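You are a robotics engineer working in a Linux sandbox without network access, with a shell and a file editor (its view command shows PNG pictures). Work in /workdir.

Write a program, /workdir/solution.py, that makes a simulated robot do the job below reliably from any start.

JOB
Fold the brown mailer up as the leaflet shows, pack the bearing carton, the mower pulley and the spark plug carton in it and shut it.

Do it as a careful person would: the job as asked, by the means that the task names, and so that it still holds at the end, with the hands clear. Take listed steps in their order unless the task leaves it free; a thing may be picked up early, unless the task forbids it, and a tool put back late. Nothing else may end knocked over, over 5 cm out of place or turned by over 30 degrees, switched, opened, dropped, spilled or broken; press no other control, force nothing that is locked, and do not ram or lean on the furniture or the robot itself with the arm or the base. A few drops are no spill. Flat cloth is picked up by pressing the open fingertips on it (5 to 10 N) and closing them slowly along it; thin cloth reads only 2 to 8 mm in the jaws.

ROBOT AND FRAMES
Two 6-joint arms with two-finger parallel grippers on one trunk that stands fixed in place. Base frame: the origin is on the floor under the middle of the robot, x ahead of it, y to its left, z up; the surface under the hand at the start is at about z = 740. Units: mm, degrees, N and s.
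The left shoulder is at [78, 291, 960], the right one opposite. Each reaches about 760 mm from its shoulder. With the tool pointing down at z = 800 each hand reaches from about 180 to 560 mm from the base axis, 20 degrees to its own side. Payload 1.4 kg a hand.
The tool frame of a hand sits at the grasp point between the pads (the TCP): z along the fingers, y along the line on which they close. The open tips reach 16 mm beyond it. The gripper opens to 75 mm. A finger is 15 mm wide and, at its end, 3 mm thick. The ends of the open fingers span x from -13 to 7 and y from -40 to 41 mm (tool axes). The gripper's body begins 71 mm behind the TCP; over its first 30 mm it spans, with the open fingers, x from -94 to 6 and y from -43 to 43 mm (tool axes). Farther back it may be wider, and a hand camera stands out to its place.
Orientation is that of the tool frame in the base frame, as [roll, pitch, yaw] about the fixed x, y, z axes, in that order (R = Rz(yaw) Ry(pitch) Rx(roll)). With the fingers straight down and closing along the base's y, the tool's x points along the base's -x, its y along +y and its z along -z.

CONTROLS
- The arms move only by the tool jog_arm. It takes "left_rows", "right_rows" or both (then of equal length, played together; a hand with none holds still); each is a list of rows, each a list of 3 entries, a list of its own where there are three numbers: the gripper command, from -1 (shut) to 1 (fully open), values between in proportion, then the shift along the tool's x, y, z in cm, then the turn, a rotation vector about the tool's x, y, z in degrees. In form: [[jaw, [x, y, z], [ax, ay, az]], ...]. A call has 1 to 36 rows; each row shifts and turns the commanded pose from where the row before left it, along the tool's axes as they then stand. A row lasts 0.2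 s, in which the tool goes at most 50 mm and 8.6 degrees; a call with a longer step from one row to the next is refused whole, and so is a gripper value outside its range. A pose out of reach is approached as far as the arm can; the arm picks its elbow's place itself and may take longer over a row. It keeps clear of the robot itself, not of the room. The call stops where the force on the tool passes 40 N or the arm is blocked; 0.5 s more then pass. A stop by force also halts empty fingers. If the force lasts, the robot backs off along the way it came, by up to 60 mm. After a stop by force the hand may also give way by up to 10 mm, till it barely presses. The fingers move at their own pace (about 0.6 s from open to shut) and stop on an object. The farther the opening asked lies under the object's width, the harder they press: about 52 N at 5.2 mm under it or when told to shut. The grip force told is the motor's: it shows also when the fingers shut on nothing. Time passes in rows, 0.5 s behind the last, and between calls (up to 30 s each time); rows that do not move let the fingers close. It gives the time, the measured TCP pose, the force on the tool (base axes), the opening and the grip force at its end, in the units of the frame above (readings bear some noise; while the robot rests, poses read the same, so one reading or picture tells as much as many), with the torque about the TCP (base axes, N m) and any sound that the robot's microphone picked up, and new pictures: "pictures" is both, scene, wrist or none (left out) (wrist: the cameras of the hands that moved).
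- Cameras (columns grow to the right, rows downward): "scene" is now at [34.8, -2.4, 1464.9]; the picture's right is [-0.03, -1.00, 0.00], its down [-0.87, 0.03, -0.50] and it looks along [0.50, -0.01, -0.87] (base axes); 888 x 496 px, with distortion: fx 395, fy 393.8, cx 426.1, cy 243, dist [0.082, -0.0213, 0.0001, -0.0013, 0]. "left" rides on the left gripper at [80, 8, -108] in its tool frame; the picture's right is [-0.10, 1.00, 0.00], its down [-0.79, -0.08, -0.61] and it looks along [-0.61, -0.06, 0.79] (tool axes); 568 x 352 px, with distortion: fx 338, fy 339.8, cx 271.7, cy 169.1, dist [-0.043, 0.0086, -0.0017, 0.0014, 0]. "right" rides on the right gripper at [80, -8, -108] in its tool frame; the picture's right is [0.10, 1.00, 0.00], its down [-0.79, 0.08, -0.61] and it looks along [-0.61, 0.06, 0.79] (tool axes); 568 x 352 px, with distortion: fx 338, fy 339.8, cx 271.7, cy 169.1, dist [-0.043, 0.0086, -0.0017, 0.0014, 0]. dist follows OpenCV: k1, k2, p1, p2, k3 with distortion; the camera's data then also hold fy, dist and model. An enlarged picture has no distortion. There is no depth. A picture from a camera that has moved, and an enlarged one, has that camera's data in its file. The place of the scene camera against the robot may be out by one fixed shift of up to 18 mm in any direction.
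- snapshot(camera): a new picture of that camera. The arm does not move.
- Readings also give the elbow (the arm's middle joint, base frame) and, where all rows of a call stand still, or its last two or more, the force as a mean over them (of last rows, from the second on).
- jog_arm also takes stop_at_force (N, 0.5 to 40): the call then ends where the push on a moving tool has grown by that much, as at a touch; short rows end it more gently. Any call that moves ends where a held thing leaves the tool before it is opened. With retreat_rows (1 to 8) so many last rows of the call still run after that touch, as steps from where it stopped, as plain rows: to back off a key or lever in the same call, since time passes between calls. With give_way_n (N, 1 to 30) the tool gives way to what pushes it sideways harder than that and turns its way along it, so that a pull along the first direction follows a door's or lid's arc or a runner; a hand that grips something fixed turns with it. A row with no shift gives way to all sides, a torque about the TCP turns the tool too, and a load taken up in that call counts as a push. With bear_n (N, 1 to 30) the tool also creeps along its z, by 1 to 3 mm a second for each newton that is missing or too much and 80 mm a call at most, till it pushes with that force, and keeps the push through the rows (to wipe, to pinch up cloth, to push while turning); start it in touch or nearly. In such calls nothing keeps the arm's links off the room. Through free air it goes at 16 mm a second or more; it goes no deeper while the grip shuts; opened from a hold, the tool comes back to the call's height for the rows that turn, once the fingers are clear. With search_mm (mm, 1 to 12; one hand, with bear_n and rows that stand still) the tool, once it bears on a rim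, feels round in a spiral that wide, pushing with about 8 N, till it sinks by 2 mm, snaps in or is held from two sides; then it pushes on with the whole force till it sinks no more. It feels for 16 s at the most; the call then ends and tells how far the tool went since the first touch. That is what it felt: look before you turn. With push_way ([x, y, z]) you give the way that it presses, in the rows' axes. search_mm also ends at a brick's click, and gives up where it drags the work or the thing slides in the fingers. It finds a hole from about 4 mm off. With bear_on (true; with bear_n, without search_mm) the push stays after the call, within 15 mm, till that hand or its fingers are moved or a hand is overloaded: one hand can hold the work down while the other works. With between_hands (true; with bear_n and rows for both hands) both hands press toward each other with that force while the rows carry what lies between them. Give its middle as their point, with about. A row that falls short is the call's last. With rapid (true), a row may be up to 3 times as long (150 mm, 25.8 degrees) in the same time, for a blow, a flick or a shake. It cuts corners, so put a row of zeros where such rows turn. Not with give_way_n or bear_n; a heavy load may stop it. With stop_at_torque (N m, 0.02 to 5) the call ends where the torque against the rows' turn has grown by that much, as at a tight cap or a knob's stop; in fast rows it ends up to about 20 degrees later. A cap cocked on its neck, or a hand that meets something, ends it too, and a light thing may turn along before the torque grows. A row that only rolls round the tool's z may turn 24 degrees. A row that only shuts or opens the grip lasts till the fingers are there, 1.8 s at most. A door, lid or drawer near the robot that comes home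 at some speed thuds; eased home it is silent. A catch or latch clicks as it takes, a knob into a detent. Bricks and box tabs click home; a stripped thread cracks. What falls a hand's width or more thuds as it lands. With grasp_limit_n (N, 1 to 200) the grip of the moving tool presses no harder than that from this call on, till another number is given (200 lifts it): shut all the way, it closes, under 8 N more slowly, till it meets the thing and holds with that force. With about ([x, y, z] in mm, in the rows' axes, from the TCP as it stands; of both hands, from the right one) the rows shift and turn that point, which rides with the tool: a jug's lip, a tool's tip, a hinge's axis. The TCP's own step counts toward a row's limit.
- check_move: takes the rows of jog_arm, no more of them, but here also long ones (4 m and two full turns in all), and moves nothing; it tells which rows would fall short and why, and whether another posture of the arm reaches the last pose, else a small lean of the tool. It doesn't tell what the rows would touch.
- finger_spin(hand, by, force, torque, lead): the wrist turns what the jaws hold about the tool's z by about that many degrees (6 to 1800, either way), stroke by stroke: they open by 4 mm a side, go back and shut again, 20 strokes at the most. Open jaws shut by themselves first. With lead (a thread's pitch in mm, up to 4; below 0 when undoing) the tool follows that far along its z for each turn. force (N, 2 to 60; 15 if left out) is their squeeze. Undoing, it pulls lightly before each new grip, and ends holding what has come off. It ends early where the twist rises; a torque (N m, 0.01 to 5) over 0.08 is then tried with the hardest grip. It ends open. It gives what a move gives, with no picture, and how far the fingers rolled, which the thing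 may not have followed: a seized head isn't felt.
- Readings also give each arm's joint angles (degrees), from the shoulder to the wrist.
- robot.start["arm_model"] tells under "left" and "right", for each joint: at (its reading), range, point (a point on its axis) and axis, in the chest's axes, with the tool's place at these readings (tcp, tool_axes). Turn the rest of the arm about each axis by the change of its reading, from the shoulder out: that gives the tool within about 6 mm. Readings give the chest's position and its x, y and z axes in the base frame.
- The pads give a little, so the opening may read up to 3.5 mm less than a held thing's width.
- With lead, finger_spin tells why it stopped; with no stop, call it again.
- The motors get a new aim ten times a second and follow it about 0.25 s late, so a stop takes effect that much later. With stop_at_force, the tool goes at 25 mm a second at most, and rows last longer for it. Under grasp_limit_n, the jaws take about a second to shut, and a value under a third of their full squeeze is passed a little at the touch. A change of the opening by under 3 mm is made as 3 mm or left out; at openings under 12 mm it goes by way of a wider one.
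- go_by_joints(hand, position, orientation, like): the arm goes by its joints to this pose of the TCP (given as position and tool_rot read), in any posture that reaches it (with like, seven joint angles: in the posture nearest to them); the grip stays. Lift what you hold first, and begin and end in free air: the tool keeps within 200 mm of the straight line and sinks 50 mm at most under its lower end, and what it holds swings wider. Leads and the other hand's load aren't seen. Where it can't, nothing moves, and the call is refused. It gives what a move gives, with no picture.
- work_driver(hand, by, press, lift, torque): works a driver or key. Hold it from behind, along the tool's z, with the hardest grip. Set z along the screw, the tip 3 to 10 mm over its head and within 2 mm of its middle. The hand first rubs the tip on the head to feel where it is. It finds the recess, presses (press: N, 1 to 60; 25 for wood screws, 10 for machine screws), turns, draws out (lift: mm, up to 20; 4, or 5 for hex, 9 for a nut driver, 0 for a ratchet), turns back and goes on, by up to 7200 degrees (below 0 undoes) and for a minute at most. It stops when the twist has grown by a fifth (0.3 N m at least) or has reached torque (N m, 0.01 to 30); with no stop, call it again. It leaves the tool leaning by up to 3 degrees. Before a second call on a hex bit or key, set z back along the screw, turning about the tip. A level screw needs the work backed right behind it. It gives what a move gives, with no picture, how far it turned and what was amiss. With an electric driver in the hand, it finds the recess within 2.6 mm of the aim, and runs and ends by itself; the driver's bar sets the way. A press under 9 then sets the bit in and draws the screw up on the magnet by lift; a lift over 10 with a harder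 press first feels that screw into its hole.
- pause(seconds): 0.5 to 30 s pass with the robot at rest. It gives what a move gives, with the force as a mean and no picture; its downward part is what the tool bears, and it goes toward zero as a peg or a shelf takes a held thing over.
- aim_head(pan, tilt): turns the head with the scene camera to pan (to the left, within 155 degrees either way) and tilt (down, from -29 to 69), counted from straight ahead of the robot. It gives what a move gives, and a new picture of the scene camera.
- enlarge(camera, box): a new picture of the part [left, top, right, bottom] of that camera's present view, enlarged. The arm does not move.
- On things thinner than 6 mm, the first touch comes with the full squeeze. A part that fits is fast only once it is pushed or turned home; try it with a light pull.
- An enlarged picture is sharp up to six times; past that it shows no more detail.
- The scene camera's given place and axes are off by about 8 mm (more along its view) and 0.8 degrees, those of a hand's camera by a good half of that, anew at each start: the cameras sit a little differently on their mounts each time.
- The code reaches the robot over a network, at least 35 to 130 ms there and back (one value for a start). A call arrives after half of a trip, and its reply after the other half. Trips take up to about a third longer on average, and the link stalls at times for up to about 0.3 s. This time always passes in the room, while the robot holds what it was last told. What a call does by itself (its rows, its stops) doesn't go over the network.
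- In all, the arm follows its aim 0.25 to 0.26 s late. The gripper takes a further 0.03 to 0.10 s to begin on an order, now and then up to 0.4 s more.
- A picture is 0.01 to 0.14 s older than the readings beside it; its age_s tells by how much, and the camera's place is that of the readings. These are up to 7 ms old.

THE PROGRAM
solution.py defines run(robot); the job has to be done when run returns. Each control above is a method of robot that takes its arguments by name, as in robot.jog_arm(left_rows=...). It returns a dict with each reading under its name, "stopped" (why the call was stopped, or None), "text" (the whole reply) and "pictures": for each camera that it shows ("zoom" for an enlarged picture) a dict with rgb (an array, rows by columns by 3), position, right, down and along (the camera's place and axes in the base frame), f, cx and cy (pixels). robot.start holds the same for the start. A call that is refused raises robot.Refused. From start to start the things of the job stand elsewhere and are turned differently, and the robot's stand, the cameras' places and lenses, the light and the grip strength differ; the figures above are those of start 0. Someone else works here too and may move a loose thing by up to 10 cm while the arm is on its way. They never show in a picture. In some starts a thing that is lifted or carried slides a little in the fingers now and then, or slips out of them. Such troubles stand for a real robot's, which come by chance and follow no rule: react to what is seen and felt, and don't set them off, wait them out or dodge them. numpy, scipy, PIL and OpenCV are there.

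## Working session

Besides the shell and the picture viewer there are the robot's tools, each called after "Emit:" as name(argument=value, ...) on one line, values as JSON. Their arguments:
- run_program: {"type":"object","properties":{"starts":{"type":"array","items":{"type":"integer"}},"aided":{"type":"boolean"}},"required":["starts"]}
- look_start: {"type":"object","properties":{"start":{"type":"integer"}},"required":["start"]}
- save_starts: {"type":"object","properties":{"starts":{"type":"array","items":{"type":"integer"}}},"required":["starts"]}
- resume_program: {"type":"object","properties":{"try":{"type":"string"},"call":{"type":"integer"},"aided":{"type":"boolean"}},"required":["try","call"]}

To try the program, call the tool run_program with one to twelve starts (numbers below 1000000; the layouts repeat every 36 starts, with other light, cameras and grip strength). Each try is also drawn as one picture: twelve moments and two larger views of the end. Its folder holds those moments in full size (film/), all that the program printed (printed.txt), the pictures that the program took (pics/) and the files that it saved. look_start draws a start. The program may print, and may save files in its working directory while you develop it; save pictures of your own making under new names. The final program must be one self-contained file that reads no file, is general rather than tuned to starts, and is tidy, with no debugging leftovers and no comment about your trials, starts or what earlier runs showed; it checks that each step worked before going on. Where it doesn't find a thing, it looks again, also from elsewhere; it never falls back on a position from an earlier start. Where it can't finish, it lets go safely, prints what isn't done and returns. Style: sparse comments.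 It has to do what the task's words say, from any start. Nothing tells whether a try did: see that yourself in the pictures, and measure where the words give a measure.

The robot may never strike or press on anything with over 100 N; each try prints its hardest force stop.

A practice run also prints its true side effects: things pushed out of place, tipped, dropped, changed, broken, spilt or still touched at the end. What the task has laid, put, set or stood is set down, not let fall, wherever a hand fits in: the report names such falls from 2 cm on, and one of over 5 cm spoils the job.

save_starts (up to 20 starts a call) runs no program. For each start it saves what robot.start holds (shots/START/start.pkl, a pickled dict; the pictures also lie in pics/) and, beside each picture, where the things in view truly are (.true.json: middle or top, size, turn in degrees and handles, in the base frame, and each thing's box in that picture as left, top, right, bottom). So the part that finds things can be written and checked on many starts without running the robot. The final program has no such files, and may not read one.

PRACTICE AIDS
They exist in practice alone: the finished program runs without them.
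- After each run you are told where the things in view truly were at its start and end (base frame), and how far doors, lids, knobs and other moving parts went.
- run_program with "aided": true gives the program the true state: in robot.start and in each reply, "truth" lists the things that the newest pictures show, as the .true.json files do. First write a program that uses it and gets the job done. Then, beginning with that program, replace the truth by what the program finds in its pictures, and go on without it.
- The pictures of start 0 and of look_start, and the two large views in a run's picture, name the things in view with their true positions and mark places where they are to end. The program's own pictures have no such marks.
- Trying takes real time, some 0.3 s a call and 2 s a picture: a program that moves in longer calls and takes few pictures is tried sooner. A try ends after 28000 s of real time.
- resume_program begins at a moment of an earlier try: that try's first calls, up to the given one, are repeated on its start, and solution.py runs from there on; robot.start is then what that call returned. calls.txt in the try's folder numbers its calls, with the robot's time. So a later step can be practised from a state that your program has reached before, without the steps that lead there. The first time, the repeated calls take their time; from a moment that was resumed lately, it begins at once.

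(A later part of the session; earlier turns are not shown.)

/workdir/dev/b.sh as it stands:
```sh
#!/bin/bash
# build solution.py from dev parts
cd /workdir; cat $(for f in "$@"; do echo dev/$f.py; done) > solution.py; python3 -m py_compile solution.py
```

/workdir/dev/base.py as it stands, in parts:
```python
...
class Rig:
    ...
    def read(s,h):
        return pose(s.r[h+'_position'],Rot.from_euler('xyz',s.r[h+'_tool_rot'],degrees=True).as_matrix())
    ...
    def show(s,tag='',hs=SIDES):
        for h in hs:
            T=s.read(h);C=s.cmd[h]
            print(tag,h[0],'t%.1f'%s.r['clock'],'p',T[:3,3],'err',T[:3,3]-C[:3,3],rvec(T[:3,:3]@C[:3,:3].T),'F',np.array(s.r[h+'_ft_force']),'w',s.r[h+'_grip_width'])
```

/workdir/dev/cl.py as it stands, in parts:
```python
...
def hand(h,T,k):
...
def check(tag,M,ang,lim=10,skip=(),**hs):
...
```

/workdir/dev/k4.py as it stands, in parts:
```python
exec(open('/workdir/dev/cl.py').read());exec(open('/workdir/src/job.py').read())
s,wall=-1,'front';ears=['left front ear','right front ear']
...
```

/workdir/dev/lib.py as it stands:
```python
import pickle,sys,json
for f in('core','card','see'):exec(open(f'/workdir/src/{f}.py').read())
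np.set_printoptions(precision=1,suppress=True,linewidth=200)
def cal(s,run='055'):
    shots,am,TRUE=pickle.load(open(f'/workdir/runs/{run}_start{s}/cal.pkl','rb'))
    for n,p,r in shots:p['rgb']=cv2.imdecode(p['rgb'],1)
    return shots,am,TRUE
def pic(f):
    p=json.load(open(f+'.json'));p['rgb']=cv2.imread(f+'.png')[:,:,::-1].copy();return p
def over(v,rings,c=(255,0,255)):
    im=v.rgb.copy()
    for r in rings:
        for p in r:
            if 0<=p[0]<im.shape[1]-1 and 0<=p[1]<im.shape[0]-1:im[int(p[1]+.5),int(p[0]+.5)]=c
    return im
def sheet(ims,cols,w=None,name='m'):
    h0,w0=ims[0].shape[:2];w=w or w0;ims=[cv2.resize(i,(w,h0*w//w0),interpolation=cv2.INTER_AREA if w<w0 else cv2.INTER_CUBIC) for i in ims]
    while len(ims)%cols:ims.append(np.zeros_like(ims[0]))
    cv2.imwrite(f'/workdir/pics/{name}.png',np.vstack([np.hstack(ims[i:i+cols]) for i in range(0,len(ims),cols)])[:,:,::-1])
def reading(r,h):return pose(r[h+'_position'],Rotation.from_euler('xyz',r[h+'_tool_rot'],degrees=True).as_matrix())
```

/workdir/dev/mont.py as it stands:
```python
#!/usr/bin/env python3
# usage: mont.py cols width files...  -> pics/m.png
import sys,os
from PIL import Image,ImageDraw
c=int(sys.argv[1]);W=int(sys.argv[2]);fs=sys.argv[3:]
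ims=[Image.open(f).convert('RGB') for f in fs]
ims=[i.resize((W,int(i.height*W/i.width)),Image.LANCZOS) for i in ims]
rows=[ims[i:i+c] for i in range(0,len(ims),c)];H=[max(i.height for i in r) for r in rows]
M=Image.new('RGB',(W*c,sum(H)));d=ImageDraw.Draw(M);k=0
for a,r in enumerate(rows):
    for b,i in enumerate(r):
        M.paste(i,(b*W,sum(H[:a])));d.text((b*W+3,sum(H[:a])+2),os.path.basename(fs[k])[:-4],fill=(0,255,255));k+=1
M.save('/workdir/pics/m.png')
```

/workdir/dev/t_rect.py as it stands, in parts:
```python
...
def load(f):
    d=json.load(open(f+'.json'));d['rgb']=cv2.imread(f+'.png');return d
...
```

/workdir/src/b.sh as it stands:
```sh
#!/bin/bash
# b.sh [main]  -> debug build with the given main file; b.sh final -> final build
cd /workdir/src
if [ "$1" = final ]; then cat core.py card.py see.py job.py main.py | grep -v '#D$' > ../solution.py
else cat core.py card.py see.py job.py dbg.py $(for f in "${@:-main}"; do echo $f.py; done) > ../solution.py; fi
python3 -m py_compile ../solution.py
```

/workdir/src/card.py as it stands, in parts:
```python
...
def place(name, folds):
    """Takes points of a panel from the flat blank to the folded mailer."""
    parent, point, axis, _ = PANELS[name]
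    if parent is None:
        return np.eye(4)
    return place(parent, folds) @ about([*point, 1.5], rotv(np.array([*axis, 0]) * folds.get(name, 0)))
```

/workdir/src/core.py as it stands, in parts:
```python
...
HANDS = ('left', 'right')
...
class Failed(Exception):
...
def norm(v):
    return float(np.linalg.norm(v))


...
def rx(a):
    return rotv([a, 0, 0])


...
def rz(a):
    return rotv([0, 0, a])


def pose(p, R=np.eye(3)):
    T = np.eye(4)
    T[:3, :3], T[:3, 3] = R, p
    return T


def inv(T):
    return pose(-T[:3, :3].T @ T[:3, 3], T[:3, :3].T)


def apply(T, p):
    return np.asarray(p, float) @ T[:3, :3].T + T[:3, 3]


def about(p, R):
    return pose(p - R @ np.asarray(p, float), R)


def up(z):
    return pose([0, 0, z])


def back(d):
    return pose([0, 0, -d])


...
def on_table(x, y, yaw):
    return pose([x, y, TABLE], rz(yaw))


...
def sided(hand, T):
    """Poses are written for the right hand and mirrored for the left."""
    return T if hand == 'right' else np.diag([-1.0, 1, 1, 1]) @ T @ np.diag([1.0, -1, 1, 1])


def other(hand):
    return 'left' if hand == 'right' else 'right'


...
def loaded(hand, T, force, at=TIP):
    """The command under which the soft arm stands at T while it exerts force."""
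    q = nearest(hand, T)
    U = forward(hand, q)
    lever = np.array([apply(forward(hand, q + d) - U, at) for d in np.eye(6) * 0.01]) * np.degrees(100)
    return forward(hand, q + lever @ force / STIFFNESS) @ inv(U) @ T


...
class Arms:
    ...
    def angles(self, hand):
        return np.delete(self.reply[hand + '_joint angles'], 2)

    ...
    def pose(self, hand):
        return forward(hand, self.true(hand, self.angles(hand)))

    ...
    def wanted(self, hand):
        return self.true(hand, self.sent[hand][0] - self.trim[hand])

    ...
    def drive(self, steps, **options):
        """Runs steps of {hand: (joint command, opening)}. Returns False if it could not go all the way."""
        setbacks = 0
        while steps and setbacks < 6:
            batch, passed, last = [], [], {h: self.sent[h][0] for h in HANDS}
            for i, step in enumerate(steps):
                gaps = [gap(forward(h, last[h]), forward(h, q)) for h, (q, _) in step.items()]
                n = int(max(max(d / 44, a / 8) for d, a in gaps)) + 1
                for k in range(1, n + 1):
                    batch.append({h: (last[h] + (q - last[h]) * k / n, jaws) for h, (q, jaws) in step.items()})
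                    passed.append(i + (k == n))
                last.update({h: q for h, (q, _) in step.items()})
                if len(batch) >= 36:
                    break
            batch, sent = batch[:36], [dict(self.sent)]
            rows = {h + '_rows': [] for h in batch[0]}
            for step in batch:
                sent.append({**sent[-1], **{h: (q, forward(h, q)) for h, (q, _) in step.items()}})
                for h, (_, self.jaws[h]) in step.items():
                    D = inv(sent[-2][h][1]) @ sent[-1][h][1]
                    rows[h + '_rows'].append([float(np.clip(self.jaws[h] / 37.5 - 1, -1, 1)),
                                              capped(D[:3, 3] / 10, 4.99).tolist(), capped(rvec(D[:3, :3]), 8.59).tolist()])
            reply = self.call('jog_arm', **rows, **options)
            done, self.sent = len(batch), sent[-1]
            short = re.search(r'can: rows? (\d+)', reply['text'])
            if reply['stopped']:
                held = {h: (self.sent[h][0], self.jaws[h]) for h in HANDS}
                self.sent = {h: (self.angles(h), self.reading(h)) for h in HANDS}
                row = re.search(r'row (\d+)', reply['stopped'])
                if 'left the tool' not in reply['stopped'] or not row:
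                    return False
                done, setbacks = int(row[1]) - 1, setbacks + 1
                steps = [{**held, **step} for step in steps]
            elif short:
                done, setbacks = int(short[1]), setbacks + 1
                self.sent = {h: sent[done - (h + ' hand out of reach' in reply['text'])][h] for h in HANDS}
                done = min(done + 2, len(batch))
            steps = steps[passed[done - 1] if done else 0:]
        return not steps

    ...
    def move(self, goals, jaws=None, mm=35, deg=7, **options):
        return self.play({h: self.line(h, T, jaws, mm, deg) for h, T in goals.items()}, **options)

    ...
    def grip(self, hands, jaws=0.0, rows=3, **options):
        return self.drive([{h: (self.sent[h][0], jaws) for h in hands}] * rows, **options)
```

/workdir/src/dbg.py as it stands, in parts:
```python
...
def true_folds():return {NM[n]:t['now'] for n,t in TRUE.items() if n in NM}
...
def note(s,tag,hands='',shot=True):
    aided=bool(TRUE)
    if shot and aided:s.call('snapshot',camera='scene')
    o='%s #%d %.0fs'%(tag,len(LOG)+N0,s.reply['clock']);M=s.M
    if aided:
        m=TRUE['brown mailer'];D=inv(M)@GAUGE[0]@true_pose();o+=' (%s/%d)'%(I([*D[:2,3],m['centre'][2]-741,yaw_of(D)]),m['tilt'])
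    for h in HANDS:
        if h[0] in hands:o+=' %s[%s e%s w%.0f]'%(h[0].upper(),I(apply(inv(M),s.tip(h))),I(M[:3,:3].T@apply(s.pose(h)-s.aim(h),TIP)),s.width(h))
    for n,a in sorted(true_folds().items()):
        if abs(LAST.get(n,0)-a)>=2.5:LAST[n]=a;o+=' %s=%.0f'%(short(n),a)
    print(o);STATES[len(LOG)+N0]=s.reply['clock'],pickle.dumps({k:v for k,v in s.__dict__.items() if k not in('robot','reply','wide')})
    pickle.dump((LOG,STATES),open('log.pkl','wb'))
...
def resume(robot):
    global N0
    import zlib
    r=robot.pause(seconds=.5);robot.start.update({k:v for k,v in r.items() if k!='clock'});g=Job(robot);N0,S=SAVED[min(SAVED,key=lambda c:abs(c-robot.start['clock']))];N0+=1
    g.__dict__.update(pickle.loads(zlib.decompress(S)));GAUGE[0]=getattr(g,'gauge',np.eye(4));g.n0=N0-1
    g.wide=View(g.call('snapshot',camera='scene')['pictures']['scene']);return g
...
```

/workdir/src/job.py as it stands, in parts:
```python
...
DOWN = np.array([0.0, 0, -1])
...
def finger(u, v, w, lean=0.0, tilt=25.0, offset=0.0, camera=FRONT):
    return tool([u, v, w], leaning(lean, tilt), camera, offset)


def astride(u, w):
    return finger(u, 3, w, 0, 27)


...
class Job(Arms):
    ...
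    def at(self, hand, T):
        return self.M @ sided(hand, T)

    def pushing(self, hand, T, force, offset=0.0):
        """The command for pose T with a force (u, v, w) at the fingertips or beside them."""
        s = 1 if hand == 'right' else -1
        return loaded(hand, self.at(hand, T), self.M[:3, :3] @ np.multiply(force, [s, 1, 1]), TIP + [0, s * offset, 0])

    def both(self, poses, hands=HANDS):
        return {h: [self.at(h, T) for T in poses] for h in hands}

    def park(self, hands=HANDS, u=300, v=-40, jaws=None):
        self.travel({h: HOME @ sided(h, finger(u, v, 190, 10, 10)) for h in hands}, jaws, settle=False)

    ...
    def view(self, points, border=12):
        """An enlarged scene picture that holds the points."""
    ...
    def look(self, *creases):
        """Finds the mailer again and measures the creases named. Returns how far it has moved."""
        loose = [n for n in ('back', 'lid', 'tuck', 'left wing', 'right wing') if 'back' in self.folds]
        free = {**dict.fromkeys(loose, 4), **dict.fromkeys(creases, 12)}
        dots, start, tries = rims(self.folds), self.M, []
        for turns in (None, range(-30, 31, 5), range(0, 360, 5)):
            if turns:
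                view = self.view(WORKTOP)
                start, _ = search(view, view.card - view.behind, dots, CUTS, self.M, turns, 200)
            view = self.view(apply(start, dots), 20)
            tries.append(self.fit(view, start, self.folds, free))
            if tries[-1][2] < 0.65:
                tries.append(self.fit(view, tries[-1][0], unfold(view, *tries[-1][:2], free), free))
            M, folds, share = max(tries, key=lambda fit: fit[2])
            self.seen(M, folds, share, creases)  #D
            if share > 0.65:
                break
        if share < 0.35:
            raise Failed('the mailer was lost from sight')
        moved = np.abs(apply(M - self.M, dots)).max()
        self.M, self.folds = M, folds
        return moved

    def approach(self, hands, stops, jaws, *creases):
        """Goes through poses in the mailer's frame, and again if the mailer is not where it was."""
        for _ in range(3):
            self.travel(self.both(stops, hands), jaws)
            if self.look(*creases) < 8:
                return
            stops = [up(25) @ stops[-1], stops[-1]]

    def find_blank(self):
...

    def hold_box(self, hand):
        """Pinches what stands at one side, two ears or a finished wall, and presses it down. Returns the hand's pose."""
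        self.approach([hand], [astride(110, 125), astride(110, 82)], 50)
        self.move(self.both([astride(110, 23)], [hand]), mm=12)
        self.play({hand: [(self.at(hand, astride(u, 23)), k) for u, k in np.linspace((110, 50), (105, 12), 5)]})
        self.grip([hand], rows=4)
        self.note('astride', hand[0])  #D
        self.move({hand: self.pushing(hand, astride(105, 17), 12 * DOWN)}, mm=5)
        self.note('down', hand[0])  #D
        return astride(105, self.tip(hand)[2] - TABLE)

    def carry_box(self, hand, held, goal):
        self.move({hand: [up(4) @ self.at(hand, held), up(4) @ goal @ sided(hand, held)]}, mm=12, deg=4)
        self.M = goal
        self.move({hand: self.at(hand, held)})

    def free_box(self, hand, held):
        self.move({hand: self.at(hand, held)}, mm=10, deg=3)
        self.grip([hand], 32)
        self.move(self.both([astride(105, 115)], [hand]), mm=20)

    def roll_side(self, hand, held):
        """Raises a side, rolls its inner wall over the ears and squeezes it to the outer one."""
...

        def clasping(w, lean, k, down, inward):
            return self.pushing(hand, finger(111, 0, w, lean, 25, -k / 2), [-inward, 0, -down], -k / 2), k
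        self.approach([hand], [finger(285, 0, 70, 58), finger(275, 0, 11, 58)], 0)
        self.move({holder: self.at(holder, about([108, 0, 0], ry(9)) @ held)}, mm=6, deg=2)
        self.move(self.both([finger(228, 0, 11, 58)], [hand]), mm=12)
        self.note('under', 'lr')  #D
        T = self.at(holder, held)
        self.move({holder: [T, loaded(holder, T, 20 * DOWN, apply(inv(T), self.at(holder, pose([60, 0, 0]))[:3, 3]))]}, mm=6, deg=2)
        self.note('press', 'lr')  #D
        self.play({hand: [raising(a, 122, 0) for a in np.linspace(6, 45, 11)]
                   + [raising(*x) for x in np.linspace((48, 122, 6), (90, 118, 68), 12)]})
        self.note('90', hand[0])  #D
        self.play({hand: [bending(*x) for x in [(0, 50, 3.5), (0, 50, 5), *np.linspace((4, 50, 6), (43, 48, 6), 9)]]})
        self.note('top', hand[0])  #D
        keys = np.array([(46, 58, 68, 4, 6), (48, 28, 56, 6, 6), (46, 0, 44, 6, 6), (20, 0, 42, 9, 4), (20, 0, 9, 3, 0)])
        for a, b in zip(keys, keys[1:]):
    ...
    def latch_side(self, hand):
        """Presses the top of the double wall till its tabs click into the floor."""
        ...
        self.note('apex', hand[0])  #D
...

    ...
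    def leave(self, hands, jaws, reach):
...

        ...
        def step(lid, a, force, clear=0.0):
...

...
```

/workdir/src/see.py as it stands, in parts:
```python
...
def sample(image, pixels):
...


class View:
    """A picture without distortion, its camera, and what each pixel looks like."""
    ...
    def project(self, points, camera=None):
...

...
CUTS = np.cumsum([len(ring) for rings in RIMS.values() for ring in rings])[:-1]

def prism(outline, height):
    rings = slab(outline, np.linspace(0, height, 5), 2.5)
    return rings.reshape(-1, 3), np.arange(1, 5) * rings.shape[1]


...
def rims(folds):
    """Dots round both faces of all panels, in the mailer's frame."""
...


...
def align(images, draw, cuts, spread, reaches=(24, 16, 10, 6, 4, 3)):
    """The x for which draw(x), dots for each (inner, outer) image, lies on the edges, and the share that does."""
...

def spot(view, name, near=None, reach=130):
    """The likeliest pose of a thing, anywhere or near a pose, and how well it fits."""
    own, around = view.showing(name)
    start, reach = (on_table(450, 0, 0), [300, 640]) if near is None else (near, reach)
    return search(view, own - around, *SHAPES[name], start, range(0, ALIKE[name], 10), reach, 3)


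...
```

```bash
cd /workdir
python3 - <<'EOF'
s=open('src/job.py').read()
s=s.replace('''    def hold_box(self, hand):''','''    def right_wall(self, hand):
        """Pinches a back ear and pulls the back wall, which sags under the lid, upright."""
        def ear(a, w=42):
            return about([0, 66.5, 1.5], rx(a - 90)) @ finger(106, 22, w, 0, 36)
        self.look('back')
        start = self.folds['back']
        self.approach([hand], [up(40) @ ear(start) @ back(50), ear(start) @ back(45)], 40)
        self.move(self.both([ear(start)], [hand]), mm=12)
        self.grip([hand], rows=4)
        self.note('back ear', hand[0])  #D
        self.move({hand: [self.at(hand, ear(a)) for a in np.linspace(start, 92, 5)] + [self.pushing(hand, ear(92), 4 * DOWN)]}, mm=6)
        self.folds['back'] = 91
        self.note('upright', hand[0])  #D

    def hold_box(self, hand):''')
s=s.replace("return finger(u, 3, w, 0, 27)","return finger(u, 7, w, 0, 29)")
open('src/job.py','w').write(s)
EOF
cat > src/m3.py <<'EOF'
def run(robot):
    g=resume(robot)
    try:
        for h in('right','left'):
            o=other(h)
            if h=='right':g.right_wall(h)
            held=g.hold_box(o)
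            if h=='right':g.move({h:g.pose(h)});g.leave([h],30,70);g.park([h])
            g.carry_box(o,held,on_table(395,0,-90));g.note('carried',o[0]);n=g.clicks
            g.roll_side(h,held);g.latch_side(h);g.park([h])
            if g.clicks==n:raise Failed('no click')
            g.free_box(o,held);g.look();g.note('side')
    except Failed as e:print('FAILED',e);g.note('end')
EOF
src/b.sh r m3; cat > dev/k5.py <<'EOF'
exec(open('/workdir/dev/cl.py').read());exec(open('/workdir/src/job.py').read())
for a in(75,92):
  F={'back':a,'front':91,'right back ear':88,'right front ear':88,'left back ear':88,'left front ear':88}
  T=about([0,66.5,1.5],rx(a-90))@finger(106,22,42,0,36)
  check(str(a),on_table(455,0,-90),F,skip=('back ear',),right=(T,3),left=(sided('left',astride(110,23)),50))
  check(str(a),on_table(455,0,-90),F,skip=('back ear',),right=(up(40)@T@back(50),40),left=(sided('left',astride(105,21)),3))
EOF
python3 dev/k5.py
```

```text
75 R m53(q4)  | L m64(q3)  | arms 123
75 R m38(q4)  | L m65(q3) f+/lfe -1, f-/lfe 2 | arms 120
92 R m59(q3) f+/rfe 7, f-/rfe 7 | L m64(q3) body/lid 10, body/lw 10 | arms 121
92 R m58(q3)  | L m65(q3) f+/lfe -1, f-/lfe 2, body/lid 10, body/lw 10 | arms 119
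```

Emit:
resume_program(try="063_start7", call=274, aided=true)

```text
start 7: the program ran to its end; ended at 541 s after 64 calls; force stops 0; side effects: spares box left front ear is still touched; spares box left back ear is still touched; picture: runs/065_start7/film.png
truly, at the start (base frame, mm): brown mailer middle [367.0, -46.0, 741.0], turned -90.0 degrees; bearing carton middle [418.0, 270.0, 748.0], turned 34.0 degrees; brown mailer inside top [371.0, -46.0, 743.0], turned -90.0 degrees; mower pulley middle [452.0, -342.0, 748.0], turned -23.0 degrees; spark plug carton middle [492.0, 403.0, 749.0], turned -170.0 degrees; brown mailer left inner wall middle [368.0, 169.0, 741.0], turned to 0.0 degrees (shut 90.0, open 0.0); brown mailer right front ear middle [268.0, -180.0, 741.0], turned to -0.0 degrees (shut 90.0, open 0.0); brown mailer right outer wall middle [367.0, -188.0, 741.0], turned to 0.0 degrees (shut 90.0, open 0.0); brown mailer front wall middle [268.0, -45.0, 741.0], turned to 0.0 degrees (shut 90.0, open 0.0); brown mailer left wall top middle [368.0, 133.0, 741.0], turned to 0.0 degrees (shut 90.0, open 0.0); brown mailer right wall top middle [366.0, -225.0, 741.0], turned to 0.0 degrees (shut 90.0, open 0.0); brown mailer left outer wall middle [368.0, 96.0, 741.0], turned to 0.0 degrees (shut 90.0, open 0.0); brown mailer left front ear middle [269.0, 90.0, 741.0], turned to -0.0 degrees (shut 90.0, open 0.0); brown mailer right inner wall middle [366.0, -261.0, 741.0], turned to 0.0 degrees (shut 90.0, open 0.0); brown mailer right back ear middle [465.0, -181.0, 741.0], turned to 0.0 degrees (shut 90.0, open 0.0); brown mailer back wall middle [467.0, -46.0, 741.0], turned to -0.0 degrees (shut 90.0, open 0.0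)
truly, at the end (base frame, mm): brown mailer middle [406.0, 9.0, 741.0], turned -87.0 degrees; bearing carton middle [374.0, 471.0, 748.0], turned 66.0 degrees; brown mailer inside top [410.0, 9.0, 743.0], turned -87.0 degrees; mower pulley middle [463.0, -457.0, 748.0], turned -39.0 degrees; spark plug carton middle [498.0, 475.0, 749.0], turned -163.0 degrees; brown mailer left back ear middle [435.0, 117.0, 773.0], turned to 88.7 degrees (shut 90.0, open 0.0); brown mailer left front ear middle [364.0, 113.0, 773.0], turned to 88.6 degrees (shut 90.0, open 0.0); brown mailer left outer wall middle [397.0, 151.0, 742.0], turned to 0.6 degrees (shut 90.0, open 0.0); brown mailer left wall top middle [395.0, 188.0, 742.0], turned to -0.1 degrees (shut 90.0, open 0.0); brown mailer left inner wall middle [393.0, 224.0, 743.0], turned to 0.1 degrees (shut 90.0, open 0.0); brown mailer left lid wing middle [462.0, 135.0, 875.0], turned to 0.0 degrees (shut 90.0, open 0.0); brown mailer back wall middle [472.0, 13.0, 775.0], turned to 91.2 degrees (shut 90.0, open 0.0); brown mailer front wall middle [340.0, 5.0, 775.0], turned to 91.2 degrees (shut 90.0, open 0.0); brown mailer lid middle [470.0, 13.0, 873.0], turned to -0.2 degrees (shut 90.0, open 0.0); brown mailer right front ear middle [376.0, -98.0, 773.0], turned to 89.0 degrees (shut 90.0, open 0.0); brown mailer right back ear middle [448.0, -95.0, 773.0], turned to 87.7 degrees (shut 90.0, open 0.0)
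truly, parts that move: brown mailer left inner wall turns from 90 (shut) to 0 (open) degrees: 0 at the start, 0 to 0.1 on the way, 0.1 at the end; brown mailer right front ear turns from 90 (shut) to 0 (open) degrees: -0 at the start, -0 to 90 on the way, 89 at the end; brown mailer right outer wall turns from 90 (shut) to 0 (open) degrees: 0 at the start, 0 to 90.4 on the way, 40.7 at the end; brown mailer front wall turns from 90 (shut) to 0 (open) degrees: 0 at the start, 0 to 91.8 on the way, 91.2 at the end; brown mailer left wall top turns from 90 (shut) to 0 (open) degrees: 0 at the start, -0.1 to 0 on the way, -0.1 at the end; brown mailer right wall top turns from 90 (shut) to 0 (open) degrees: 0 at the start, -0.1 to 67.9 on the way, 38.4 at the end; brown mailer left outer wall turns from 90 (shut) to 0 (open) degrees: 0 at the start, 0 to 7.7 on the way, 0.6 at the end; brown mailer left front ear turns from 90 (shut) to 0 (open) degrees: -0 at the start, -0 to 90.5 on the way, 88.6 at the end
  saw 455,-3,-91 e0,-1,1 0.89 back=80/-99
  saw 455,-2,-91 e0,-1,1 0.90
back ear #284 465s (1,1,1,-1/0) R[107,27,47 e1,-2,-2 w2] back=79 front=91 lbe=88 lfe=88 rbe=90 rfe=89
upright #286 467s (1,4,1,0/0) R[106,21,37 e-8,19,15 w2] back=91
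  saw 457,-4,-90 e0,-1,0 0.80
astride #294 476s (0,0,0,0/0) L[-106,5,22 e-1,-2,-1 w2]
down #296 480s (0,0,0,0/0) L[-107,4,20 e21,46,44 w2]
carried #303 490s (1,5,1,0/0) L[-103,9,22 e2,2,2 w2] rbe=86
  saw 400,-2,-90 e1,-1,1 0.93
under #308 496s (-1,2,15,-1/8) L[-108,7,23 e0,0,2 w2] R[228,0,9 e0,0,-2 w0] lo=8
press #310 501s (-1,3,0,-1/0) L[-114,4,20 e52,77,48 w2] R[229,1,9 e1,1,-2 w0] lo=1 ri=3 ro=6 rt=4
90 #312 507s (-1,3,0,-1/0) R[128,0,94 e4,3,1 w68] rbe=89 ri=7 ro=84 rt=7
top #314 510s (-1,3,0,-1/0) R[91,-6,76 e-1,8,14 w68] ri=15 ro=90 rt=32
roll #316 512s (-1,3,0,-1/0) R[82,-7,56 e11,14,2 w57] ri=30 rt=66
 >> stopped in row 10 (right hand): the held thing left the tool
roll #319 517s (-2,3,0,-1/0) R[82,-6,43 e27,3,3 w44] ri=65
 >> stopped in row 6 (right hand): the held thing left the tool
 >> stopped in row 5 (right hand): the held thing left the tool
 >> stopped in row 5 (left hand): the arm was blocked
roll #323 523s (0,10,2,-1/1) R[88,-6,14 e0,0,0 w41] lbe=90 ri=86 ro=88
roll #325 525s (-4,6,1,-1/0) R[101,-11,7 e-10,-1,-5 w8] ri=112
shut #327 527s (-4,6,1,-1/0) R[101,-11,7 e-10,-1,-5 w8]
open #330 530s (-2,8,1,0/0) R[99,-5,92 e-6,-5,-3 w34] ri=61 ro=51 rt=38
apex #335 537s (-2,8,1,0/0) R[103,-3,68 e-27,49,39 w0] ri=80 ro=35 rt=46
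FAILED no click
end #338 541s (-2,8,1,0/0) ri=61 ro=41 rt=38
```

```bash
cd /workdir; cut -c1-220 runs/042_start7/printed.txt | head -24; echo; cut -c1-220 runs/045_start7/printed.txt | head -26
```

```text
start ([429.0, 1.0, 741.0], -104.0, 0) bw=82 fw=85 lfe=82 rbe=78 rfe=81 rlw=-10
light tip [-108.    1.   30.] cmd [-105.   -0.   30.] F [-0.3  0.4  0.9] w2 ([428.0, -2.0, 742.0], -104.0, 0) bw=81 fw=84 lbe=90 lfe=89 rbe=78 rfe=81 rlw=-10
slid tip [-104.    3.   27.] cmd [-112.  -35.  -18.] F [-0.  -5.4 17.5] w2 ([430.0, -3.0, 741.0], -104.0, 0) bw=83 fw=85 lbe=96 lfe=96 rbe=78 rfe=81 rlw=-10
firm tip [-104.    3.   27.] cmd [-112.  -35.  -18.] F [ 1.1 -6.7 17.3] w2 ([430.0, -3.0, 741.0], -104.0, 0) bw=83 fw=85 lbe=96 lfe=96 rbe=78 rfe=81 rlw=-10
tilt ([433.0, -4.0, 750.0], -104.0, 5) bw=83 fw=85 lbe=94 lfe=93 low=4
under ([433.0, -3.0, 750.0], -104.0, 5) bw=83 fw=85 lbe=94 lfe=93 low=5 row=1
press tip [-122.   -2.   24.] cmd [-142.  -93.  -33.] F [ 0.3 -5.1 19.8] w3 ([432.0, -3.0, 741.0], -104.0, 0) bw=84 fw=85 lbe=86 lfe=86 riw=4 row=8 rwt=4
45 tip [193.   3.  88.] cmd [191.   0.  94.] F [ 2.5 -0.2 -0.9] w0 ([432.0, -3.0, 741.0], -104.0, 0) lbe=86 lfe=86 rbe=80 rfe=81 riw=7 row=40 rwt=8
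90 tip [126.  -1.  92.] cmd [125.  -2.  94.] F [ 1.7 -0.3  1.5] w68 ([432.0, -3.0, 741.0], -104.0, 0) fw=85 lbe=86 lfe=86 rfe=89 riw=6 rlw=-10 row=85 rwt=7
top tip [92. -5. 74.] cmd [ 96. -14.  61.] F [ 2.1 -0.8  3.8] w68 ([432.0, -3.0, 741.0], -104.0, 0) fw=85 lbe=86 lfe=86 rfe=90 riw=13 rlw=-10 row=90 rwt=35
t28 tip [80. -5. 56.] cmd [ 71. -14.  59.] F [3.  0.2 0.9] w56 ([432.0, -2.0, 741.0], -104.0, 0) fw=85 lbe=86 lfe=86 rfe=90 riw=11 rlw=-10 row=90 rwt=86
   >> stopped in row 10 (right hand): the held thing left the tool; the commanded pose is now the measured one
t0 tip [76. -5. 43.] cmd [51. -5. 44.] F [3.2 0.4 4.6] w44 ([435.0, 1.0, 742.0], -105.0, 0) bw=85 fw=85 lbe=89 lfe=90 rfe=90 riw=38 row=90 rwt=92
low tip [78. -8. 12.] cmd [ 73. -15.   6.] F [1.8 0.5 4.3] w41 ([435.0, 1.0, 742.0], -105.0, 0) bw=85 fw=85 lbe=89 lfe=90 rfe=90 riw=60 row=90 rwt=92
shut tip [99. -9. 11.] cmd [113.  -8.  12.] F [-2.   0.5  0.1] w8 ([434.0, -1.0, 742.0], -106.0, 0) fw=85 lbe=88 lfe=89 rfe=90 riw=109 row=90 rwt=71
open tip [102.  -4.  17.] cmd [105.   0.  22.] F [ 0.4  0.6 -1.3] w26 ([434.0, -2.0, 742.0], -106.0, 0) fw=85 lbe=88 lfe=89 rfe=90 riw=103 row=90 rwt=76

free ([435.0, -7.0, 741.0], -106.0, 0) bw=87 fw=87 riw=96 rlw=-10 row=90 rwt=83
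wall tip [106.   2.  29.] cmd [105.   0.  27.] F [-0.6  0.6  0.6] w9 ([443.0, -14.0, 742.0], -112.0, 0) bw=87 fw=87 lfe=82 riw=97 rlw=-10 row=90 rwt=84
moved ([409.0, -25.0, 742.0], -93.0, 1) bw=88 fw=88 lbe=79 riw=97 rlw=-10 row=90 rwt=84
tilt ([419.0, -28.0, 760.0], -98.0, 10) bw=88 fw=88 lfe=82 riw=97 rlw=-10 row=90 rwt=84
under ([419.0, -28.0, 760.0], -98.0, 10) bw=88 fw=88 lfe=82 riw=97 rlw=-10 row=90 rwt=84
press tip [113.  -5.  25.] cmd [163. -79. -16.] F [-3.5  0.7 18.3] w8 ([415.0, -34.0, 742.0], -98.0, 0) bw=88 fw=88 lbe=79 lfe=82 liw=4 low=7 lwt=4 riw=96 rlw=-10 row=90 rwt=84
45 tip [-195.    1.   71.] cmd [-190.   -1.   94.] F [-2.2 -0.5 -3.7] w0 ([414.0, -34.0, 742.0], -98.0, 0) bw=87 fw=88 lbe=79 lfe=82 liw=10 low=29 lwt=12 riw=96 rlw=-10 row=90 rwt=84
90 tip [-124.   -3.   75.] cmd [-124.   -3.   93.] F [-1.7 -0.4  1.3] w68 ([414.0, -34.0, 741.0], -98.0, 0) bw=87 lbe=89 lfe=89 liw=5 low=88 lwt=6 rbe=90 riw=96 rlw=-10 row=90 rwt=84
top tip [-91. -10.  50.] cmd [-91. -15.  61.] F [-1.6 -3.2  0.5] w68 ([414.0, -34.0, 741.0], -98.0, 0) bw=87 fw=88 lbe=90 lfe=90 liw=12 low=90 lwt=62 rbe=90 riw=96 rlw=-10 row=90 rwt=84
t28 tip [-82. -12.  34.] cmd [-69. -22.  53.] F [-4.3 -1.4  0.7] w56 ([414.0, -34.0, 741.0], -98.0, 0) fw=88 lbe=90 lfe=90 liw=15 low=90 lwt=99 rbe=90 riw=96 rlw=-10 row=90 rwt=84
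t0 tip [-87. -13.  20.] cmd [-55. -10.  39.] F [-7.1 -2.8  6. ] w43 ([414.0, -35.0, 741.0], -98.0, 0) bw=87 fw=88 lbe=90 lfe=90 liw=44 low=90 lwt=100 rbe=90 riw=96 rlw=-10 row=90 rwt=84
low tip [-88. -13.  -1.] cmd [-74. -22.   1.] F [-4.2 -2.4 13.2] w42 ([414.0, -35.0, 741.0], -98.0, 0) bw=87 fw=88 lbe=90 lfe=90 liw=52 low=90 lwt=99 riw=96 rlw=-10 row=90 rwt=84
shut tip [-104.  -10.   -0.] cmd [-111.  -10.   11.] F [-0.2  0.1  4.7] w9 ([414.0, -38.0, 741.0], -98.0, 0) bw=87 fw=88 lbe=90 lfe=90 liw=109 low=90 lwt=71 riw=96 rlw=-10 row=90 rwt=85
open tip [-107.   -7.    1.] cmd [-105.   -0.   22.] F [-0.3 -0.3  0.3] w26 ([414.0, -38.0, 741.0], -98.0, 0) bw=87 fw=88 lbe=90 lfe=90 liw=100 low=90 lwt=79 riw=96 rlw=-10 row=90 rwt=85
   >> heard: click, click
apex tip [-104.  -32.   38.] cmd [-127.  -57.   21.] F [2.6 0.5 4.6] w0 ([414.0, -38.0, 741.0], -98.0, 0) bw=87 fw=88 lbe=90 lfe=90 liw=99 low=90 lwt=80 rbe=90 riw=96 rlw=-10 row=90 rwt=85
boxed ([389.0, -8.0, 741.0], -92.0, 0) lbe=90 lfe=90 liw=99 low=90 lwt=80 rbe=90 riw=96 rlw=-10 row=90 rwt=83
   >> stopped in row 4 (left hand): the force on the tool passed its limit at 40 N (the readings are from after the stop); the commanded pose is now the measured one
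STOP stopped in row 4 (left hand): the force on the tool passed its limit at 40 N (the readings are from after the stop); the commanded pose is now the measured one
spark plug carton [-64.5  20.1  12. ]
bearing carton [-31.2  15.8  22. ]
mower pulley [135.9  47.6   8. ]
flap ([378.0, -54.0, 741.0], -89.0, 0) bw=89 lbe=90 lfe=90 liw=86 llw=-1 low=90 lwt=93 l=-1 row=90 rwt=84
L l e[-3 3 5] r[ 0 -1 0] w2 r e[ 6 -15 -11] r[-6 -3 0] w62 | ([390.0, -59.0, 741.0], -88.0, 0) bw=89 fw=89 lbe=90 lfe=90 liw=86 llw=1 low=90 lwt=93 rwt=84
   >> right hand out of reach, approached as far as the arm can: row 11 (row 11: joint 4 at its end (1 is at the shoulder); short by 5.0 mm and 2.0 degrees)
STOP None
```

```bash
cd /workdir; ls runs/065_start7/pics | grep zoom.png | tr '\n' ' '; cd runs/065_start7/pics; python3 ../../../dev/mont.py 2 800 $(ls | grep zoom.png | sed -n '1p;3p')
```

```text
323_zoom.png 327_zoom.png 336_zoom.png 351_zoom.png 
```

View /workdir/pics/m.png

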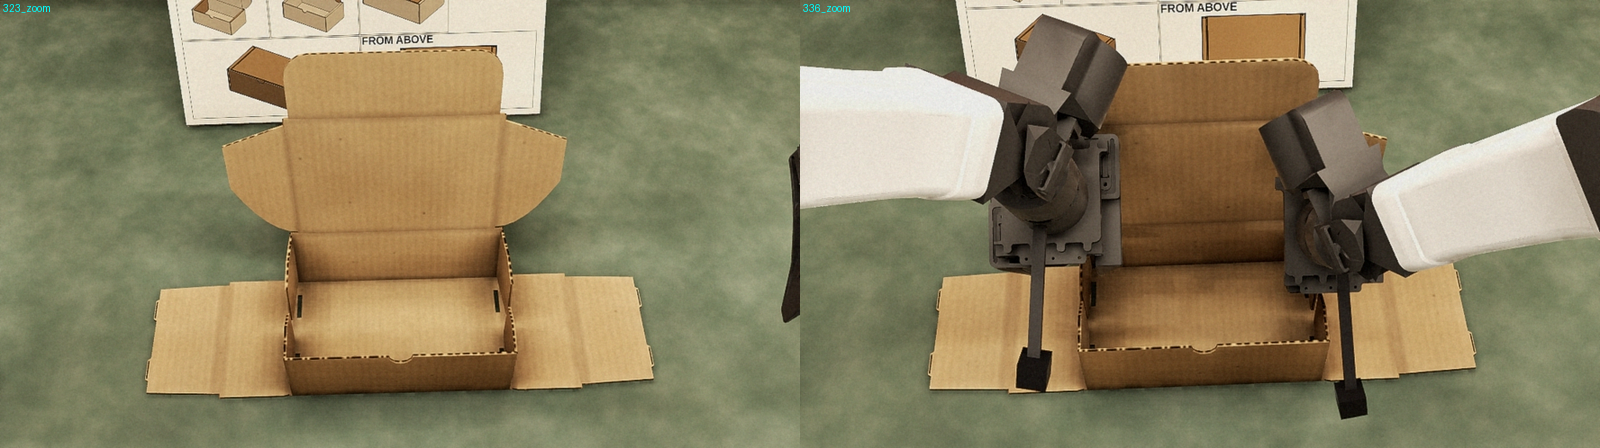

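```bash
cd /workdir
python3 - <<'EOF'
s=open('src/see.py').read()
s=s.replace('''def spot(''','''def fluted(view, M, folds, name, angles):
    """The angle at which a panel's cut edge lies best on the dashes of the flutes, and how clear they are."""
    corners = np.array(CUT_EDGES[name.split(' ', 1)[-1] if name.startswith(HANDS) else name], float)
    line = np.concatenate([np.linspace(a, b, int(norm(b - a))) for a, b in zip(corners, corners[1:])])
    line = np.c_[line * [-1 if name.startswith('left') else 1, 1], np.full(len(line), 1.5)]
    light = sample(view.light, view.project(np.array([apply(M @ place(name, {**folds, name: a}), line) for a in angles])))
    score = cv2.GaussianBlur(np.minimum(np.abs(light[:, 3:] - light[:, :-3]), 0.5).mean(1)[:, None], (1, 0), 0, sigmaY=1.5)
    return float(angles[score.argmax()]), float(score.max())


def spot(''')
s=s.replace('''def prism(''','''CUT_EDGES = {'front': [(-95, -133.2), (95, -133.2)], 'tuck': [(-70, 322.7), (70, 322.7)],
             'front ear': [(112, -131.5), (142, -129.3), (167.3, -115.5)],
             'back ear': [(112, 131.5), (142, 129.3), (167.3, 115.5)], 'wing': [(102, 254.2), (154.6, 235.5)]}


def prism(''',1).replace("[:-1]\n\n\nCUT_EDGES","[:-1]\nCUT_EDGES")
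open('src/see.py','w').write(s)
EOF
cat > dev/t10.py <<'EOF'
exec(open('/workdir/dev/lib.py').read())
import glob,re
NM={'front wall':'front','back wall':'back','lid':'lid','tuck flap':'tuck'}
for _s in HANDS:NM.update({_s+' front ear':_s+' front ear',_s+' back ear':_s+' back ear',_s+' lid wing':_s+' wing'})
for run,p,n in(('065',323,284),('065',336,294),('065',351,308),('063',None,274)):
    LOG,ST=pickle.load(open(f'/workdir/runs/{run}_start7/log.pkl','rb'));S=pickle.loads(ST[n][1])
    f=f'/workdir/runs/{run}_start7/pics/{p}_zoom' if p else sorted(glob.glob(f'/workdir/runs/{run}_start7/pics/*zoom.png'))[-1][:-4]
    v=View(pic(f));v.pose=v.pose@S['fix'];F=dict(S['folds']);M=S['M']
    def unpack(x):return M@pose([*x[:2],0],rz(x[2])),{**F,'back':F['back']+x[3]}
    x,sh=align([(v.card,v.behind)],lambda x:[v.project(apply(unpack(x)[0],rims(unpack(x)[1])))],CUTS,[40,40,15,12]);M,F=unpack(x)
    o=[]
    for nm in('front','left front ear','right front ear','left back ear','right back ear','left wing','right wing','tuck'):
        a,sc=fluted(v,M,F,nm,np.arange(-20,120,.5));F[nm]=a;o.append('%s %.1f(%.2f)'%(''.join(w[0] for w in nm.split()),a,sc))
    print(run,p,'back %.1f'%F['back'],*o)
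EOF
python3 dev/t10.py
```

```text
065 323 back 80.3 f 92.0(0.25) lfe 89.0(0.26) rfe 89.5(0.32) lbe 89.0(0.33) rbe 85.5(0.36) lw 2.0(0.21) rw 3.0(0.20) t 3.0(0.24)
065 336 back 91.9 f 92.0(0.27) lfe 89.0(0.31) rfe 89.5(0.31) lbe 88.5(0.32) rbe 52.5(0.24) lw 55.0(0.26) rw 91.0(0.22) t 3.5(0.30)
065 351 back 91.4 f 91.5(0.27) lfe 91.0(0.26) rfe 89.5(0.37) lbe 65.0(0.24) rbe 86.5(0.35) lw 2.5(0.25) rw 3.0(0.28) t 2.5(0.34)
063 None back 80.6 f 92.0(0.24) lfe 88.5(0.25) rfe 90.0(0.32) lbe 88.5(0.33) rbe 85.5(0.35) lw 1.5(0.19) rw 2.5(0.19) t 3.0(0.24)
```

```bash
cd /workdir; python3 - <<'EOF'
s=open('src/core.py').read()
s=s.replace("""            for i, step in enumerate(steps):
                gaps""","""            for i, step in enumerate(steps):
                if len(batch) >= 36 or step.keys() != steps[0].keys():
                    break
                gaps""").replace("""                if len(batch) >= 36:
                    break
""","")
s=s.replace("""                done, setbacks = int(row[1]) - 1, setbacks + 1
                steps = [{**held, **step} for step in steps]
            elif short:""","""                steps, setbacks = steps[([0] + passed)[int(row[1]) - 1]:], setbacks + 1
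                steps, done = [{**held, **steps[0]}] + steps[1:], 0
            elif short:""")
s=s.replace("steps = steps[passed[done - 1] if done else 0:]","steps = steps[([0] + passed)[done]:]")
open('src/core.py','w').write(s)
s=open('src/see.py').read()
s=s.replace("""    light = sample(view.light, view.project(np.array([apply(M @ place(name, {**folds, name: a}), line) for a in angles])))
    score = cv2.GaussianBlur(np.minimum(np.abs(light[:, 3:] - light[:, :-3]), 0.5).mean(1)[:, None], (1, 0), 0, sigmaY=1.5)
""","""    pixels = view.project(np.array([apply(M @ place(name, {**folds, name: a}), line) for a in angles]))
    light, card = sample(view.light, pixels), sample(cv2.blur(view.card, (5, 5)), pixels) > 0.25
    dashes = np.minimum(np.abs(light[:, 3:] - light[:, :-3]), 0.5) * card[:, 3:] * card[:, :-3]
    score = cv2.GaussianBlur(dashes.mean(1)[:, None], (1, 0), 0, sigmaY=1.5)
""")
open('src/see.py','w').write(s)
s=open('src/job.py').read()
s=s.replace("""        moved = np.abs(apply(M - self.M, dots)).max()
        self.M, self.folds = M, folds
        return moved
""","""        moved = np.abs(apply(M - self.M, dots)).max()
        self.M, self.folds, self.sight = M, folds, view
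        return moved

    def measure(self, name, low, high):
        \"\"\"The angle of a panel that stands in front of other card in the last picture, or None if it doesn't show.\"\"\"
        angle, clear = fluted(self.sight, self.M, self.folds, name, np.arange(low, high, 0.5))
        print('  flute', name, angle, '%.2f' % clear)  #D
        if clear > 0.1:
            self.folds[name] = angle
            return angle
""")
a=s.index("    def right_wall(");b=s.index("    def hold_box(")
s=s[:a]+'''    def wall_angle(self, wall):
        self.look('back')
        if wall == 'front':
            self.measure('front', 60, 100)
        return self.folds[wall]

    def tilt_wall(self, hand, wall, goal):
        """Pinches an ear from above and tilts its wall till the picture shows the angle wanted."""
        s = 1 if wall == 'back' else -1

        def ear(a):
            return about([0, s * 66.5, 1.5], rx(s * (a - 90))) @ finger(106, s * 22, 42, 0, 30 + 6 * s)
        angle = self.wall_angle(wall)
        self.approach([hand], [up(40) @ ear(angle) @ back(50), ear(angle) @ back(45)], 40)
        self.move(self.both([ear(angle)], [hand]), mm=12)
        self.grip([hand], rows=4)
        for _ in range(5):
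            miss = goal - self.wall_angle(wall)
            self.note('tilt', hand[0])  #D
            if abs(miss) < 1.2:
                break
            angle = np.clip(angle + miss, goal - 12, goal + 12)
            self.move(self.both([ear(angle)], [hand]), mm=6, deg=3)

'''+s[b:]
s=s.replace("loaded(holder, T, 20 * DOWN, apply(inv(T), self.at(holder, pose([60, 0, 0]))[:3, 3]))","loaded(holder, T, 13 * DOWN, apply(inv(T), self.at(holder, pose([45, 0, 0]))[:3, 3]))")
s=s.replace("""        self.move({hand: self.pushing(hand, astride(105, 17), 12 * DOWN)}, mm=5)
        self.note('down', hand[0])  #D
""","")
open('src/job.py','w').write(s)
s=open('src/dbg.py').read()
s=s.replace("not in('robot','reply','wide')","not in('robot','reply','wide','sight')")
open('src/dbg.py','w').write(s)
EOF
python3 dev/t10.py
cat > src/m3.py <<'EOF'
def run(robot):
    g=resume(robot)
    try:
        for h in('right','left'):
            o=other(h)
            if h=='right':
                g.tilt_wall(h,'back',88);g.tilt_wall(o,'front',85.5);g.leave([o],30,60);g.wall_angle('front');g.note('front set');print(true_folds()['front'])
            held=g.hold_box(o)
            if h=='right':g.move({h:g.pose(h)});g.leave([h],30,70);g.park([h])
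            g.carry_box(o,held,on_table(395,0,-90));g.note('carried',o[0]);n=g.clicks;print(true_folds()['front'],true_folds()['back'])
            g.roll_side(h,held);g.latch_side(h);g.park([h])
            if g.clicks==n:raise Failed('no click')
            g.free_box(o,held);g.look();g.note('side')
    except Failed as e:print('FAILED',e);g.note('end')
EOF
src/b.sh r m3
```

```text
065 323 back 80.3 f 92.0(0.25) lfe 89.0(0.26) rfe 89.5(0.32) lbe 89.0(0.33) rbe 85.5(0.36) lw 2.0(0.21) rw 3.0(0.20) t 3.0(0.24)
065 336 back 91.9 f 92.0(0.27) lfe 89.0(0.31) rfe 88.5(0.24) lbe 89.0(0.18) rbe 100.0(0.04) lw 77.0(0.00) rw 2.5(0.11) t 3.5(0.28)
065 351 back 91.4 f 91.5(0.27) lfe 90.5(0.19) rfe 89.5(0.37) lbe 97.0(0.02) rbe 86.5(0.35) lw 2.5(0.23) rw 3.0(0.27) t 2.5(0.33)
063 None back 80.6 f 92.0(0.24) lfe 88.5(0.25) rfe 90.0(0.32) lbe 88.5(0.33) rbe 85.5(0.35) lw 1.5(0.19) rw 2.5(0.19) t 3.0(0.24)
```

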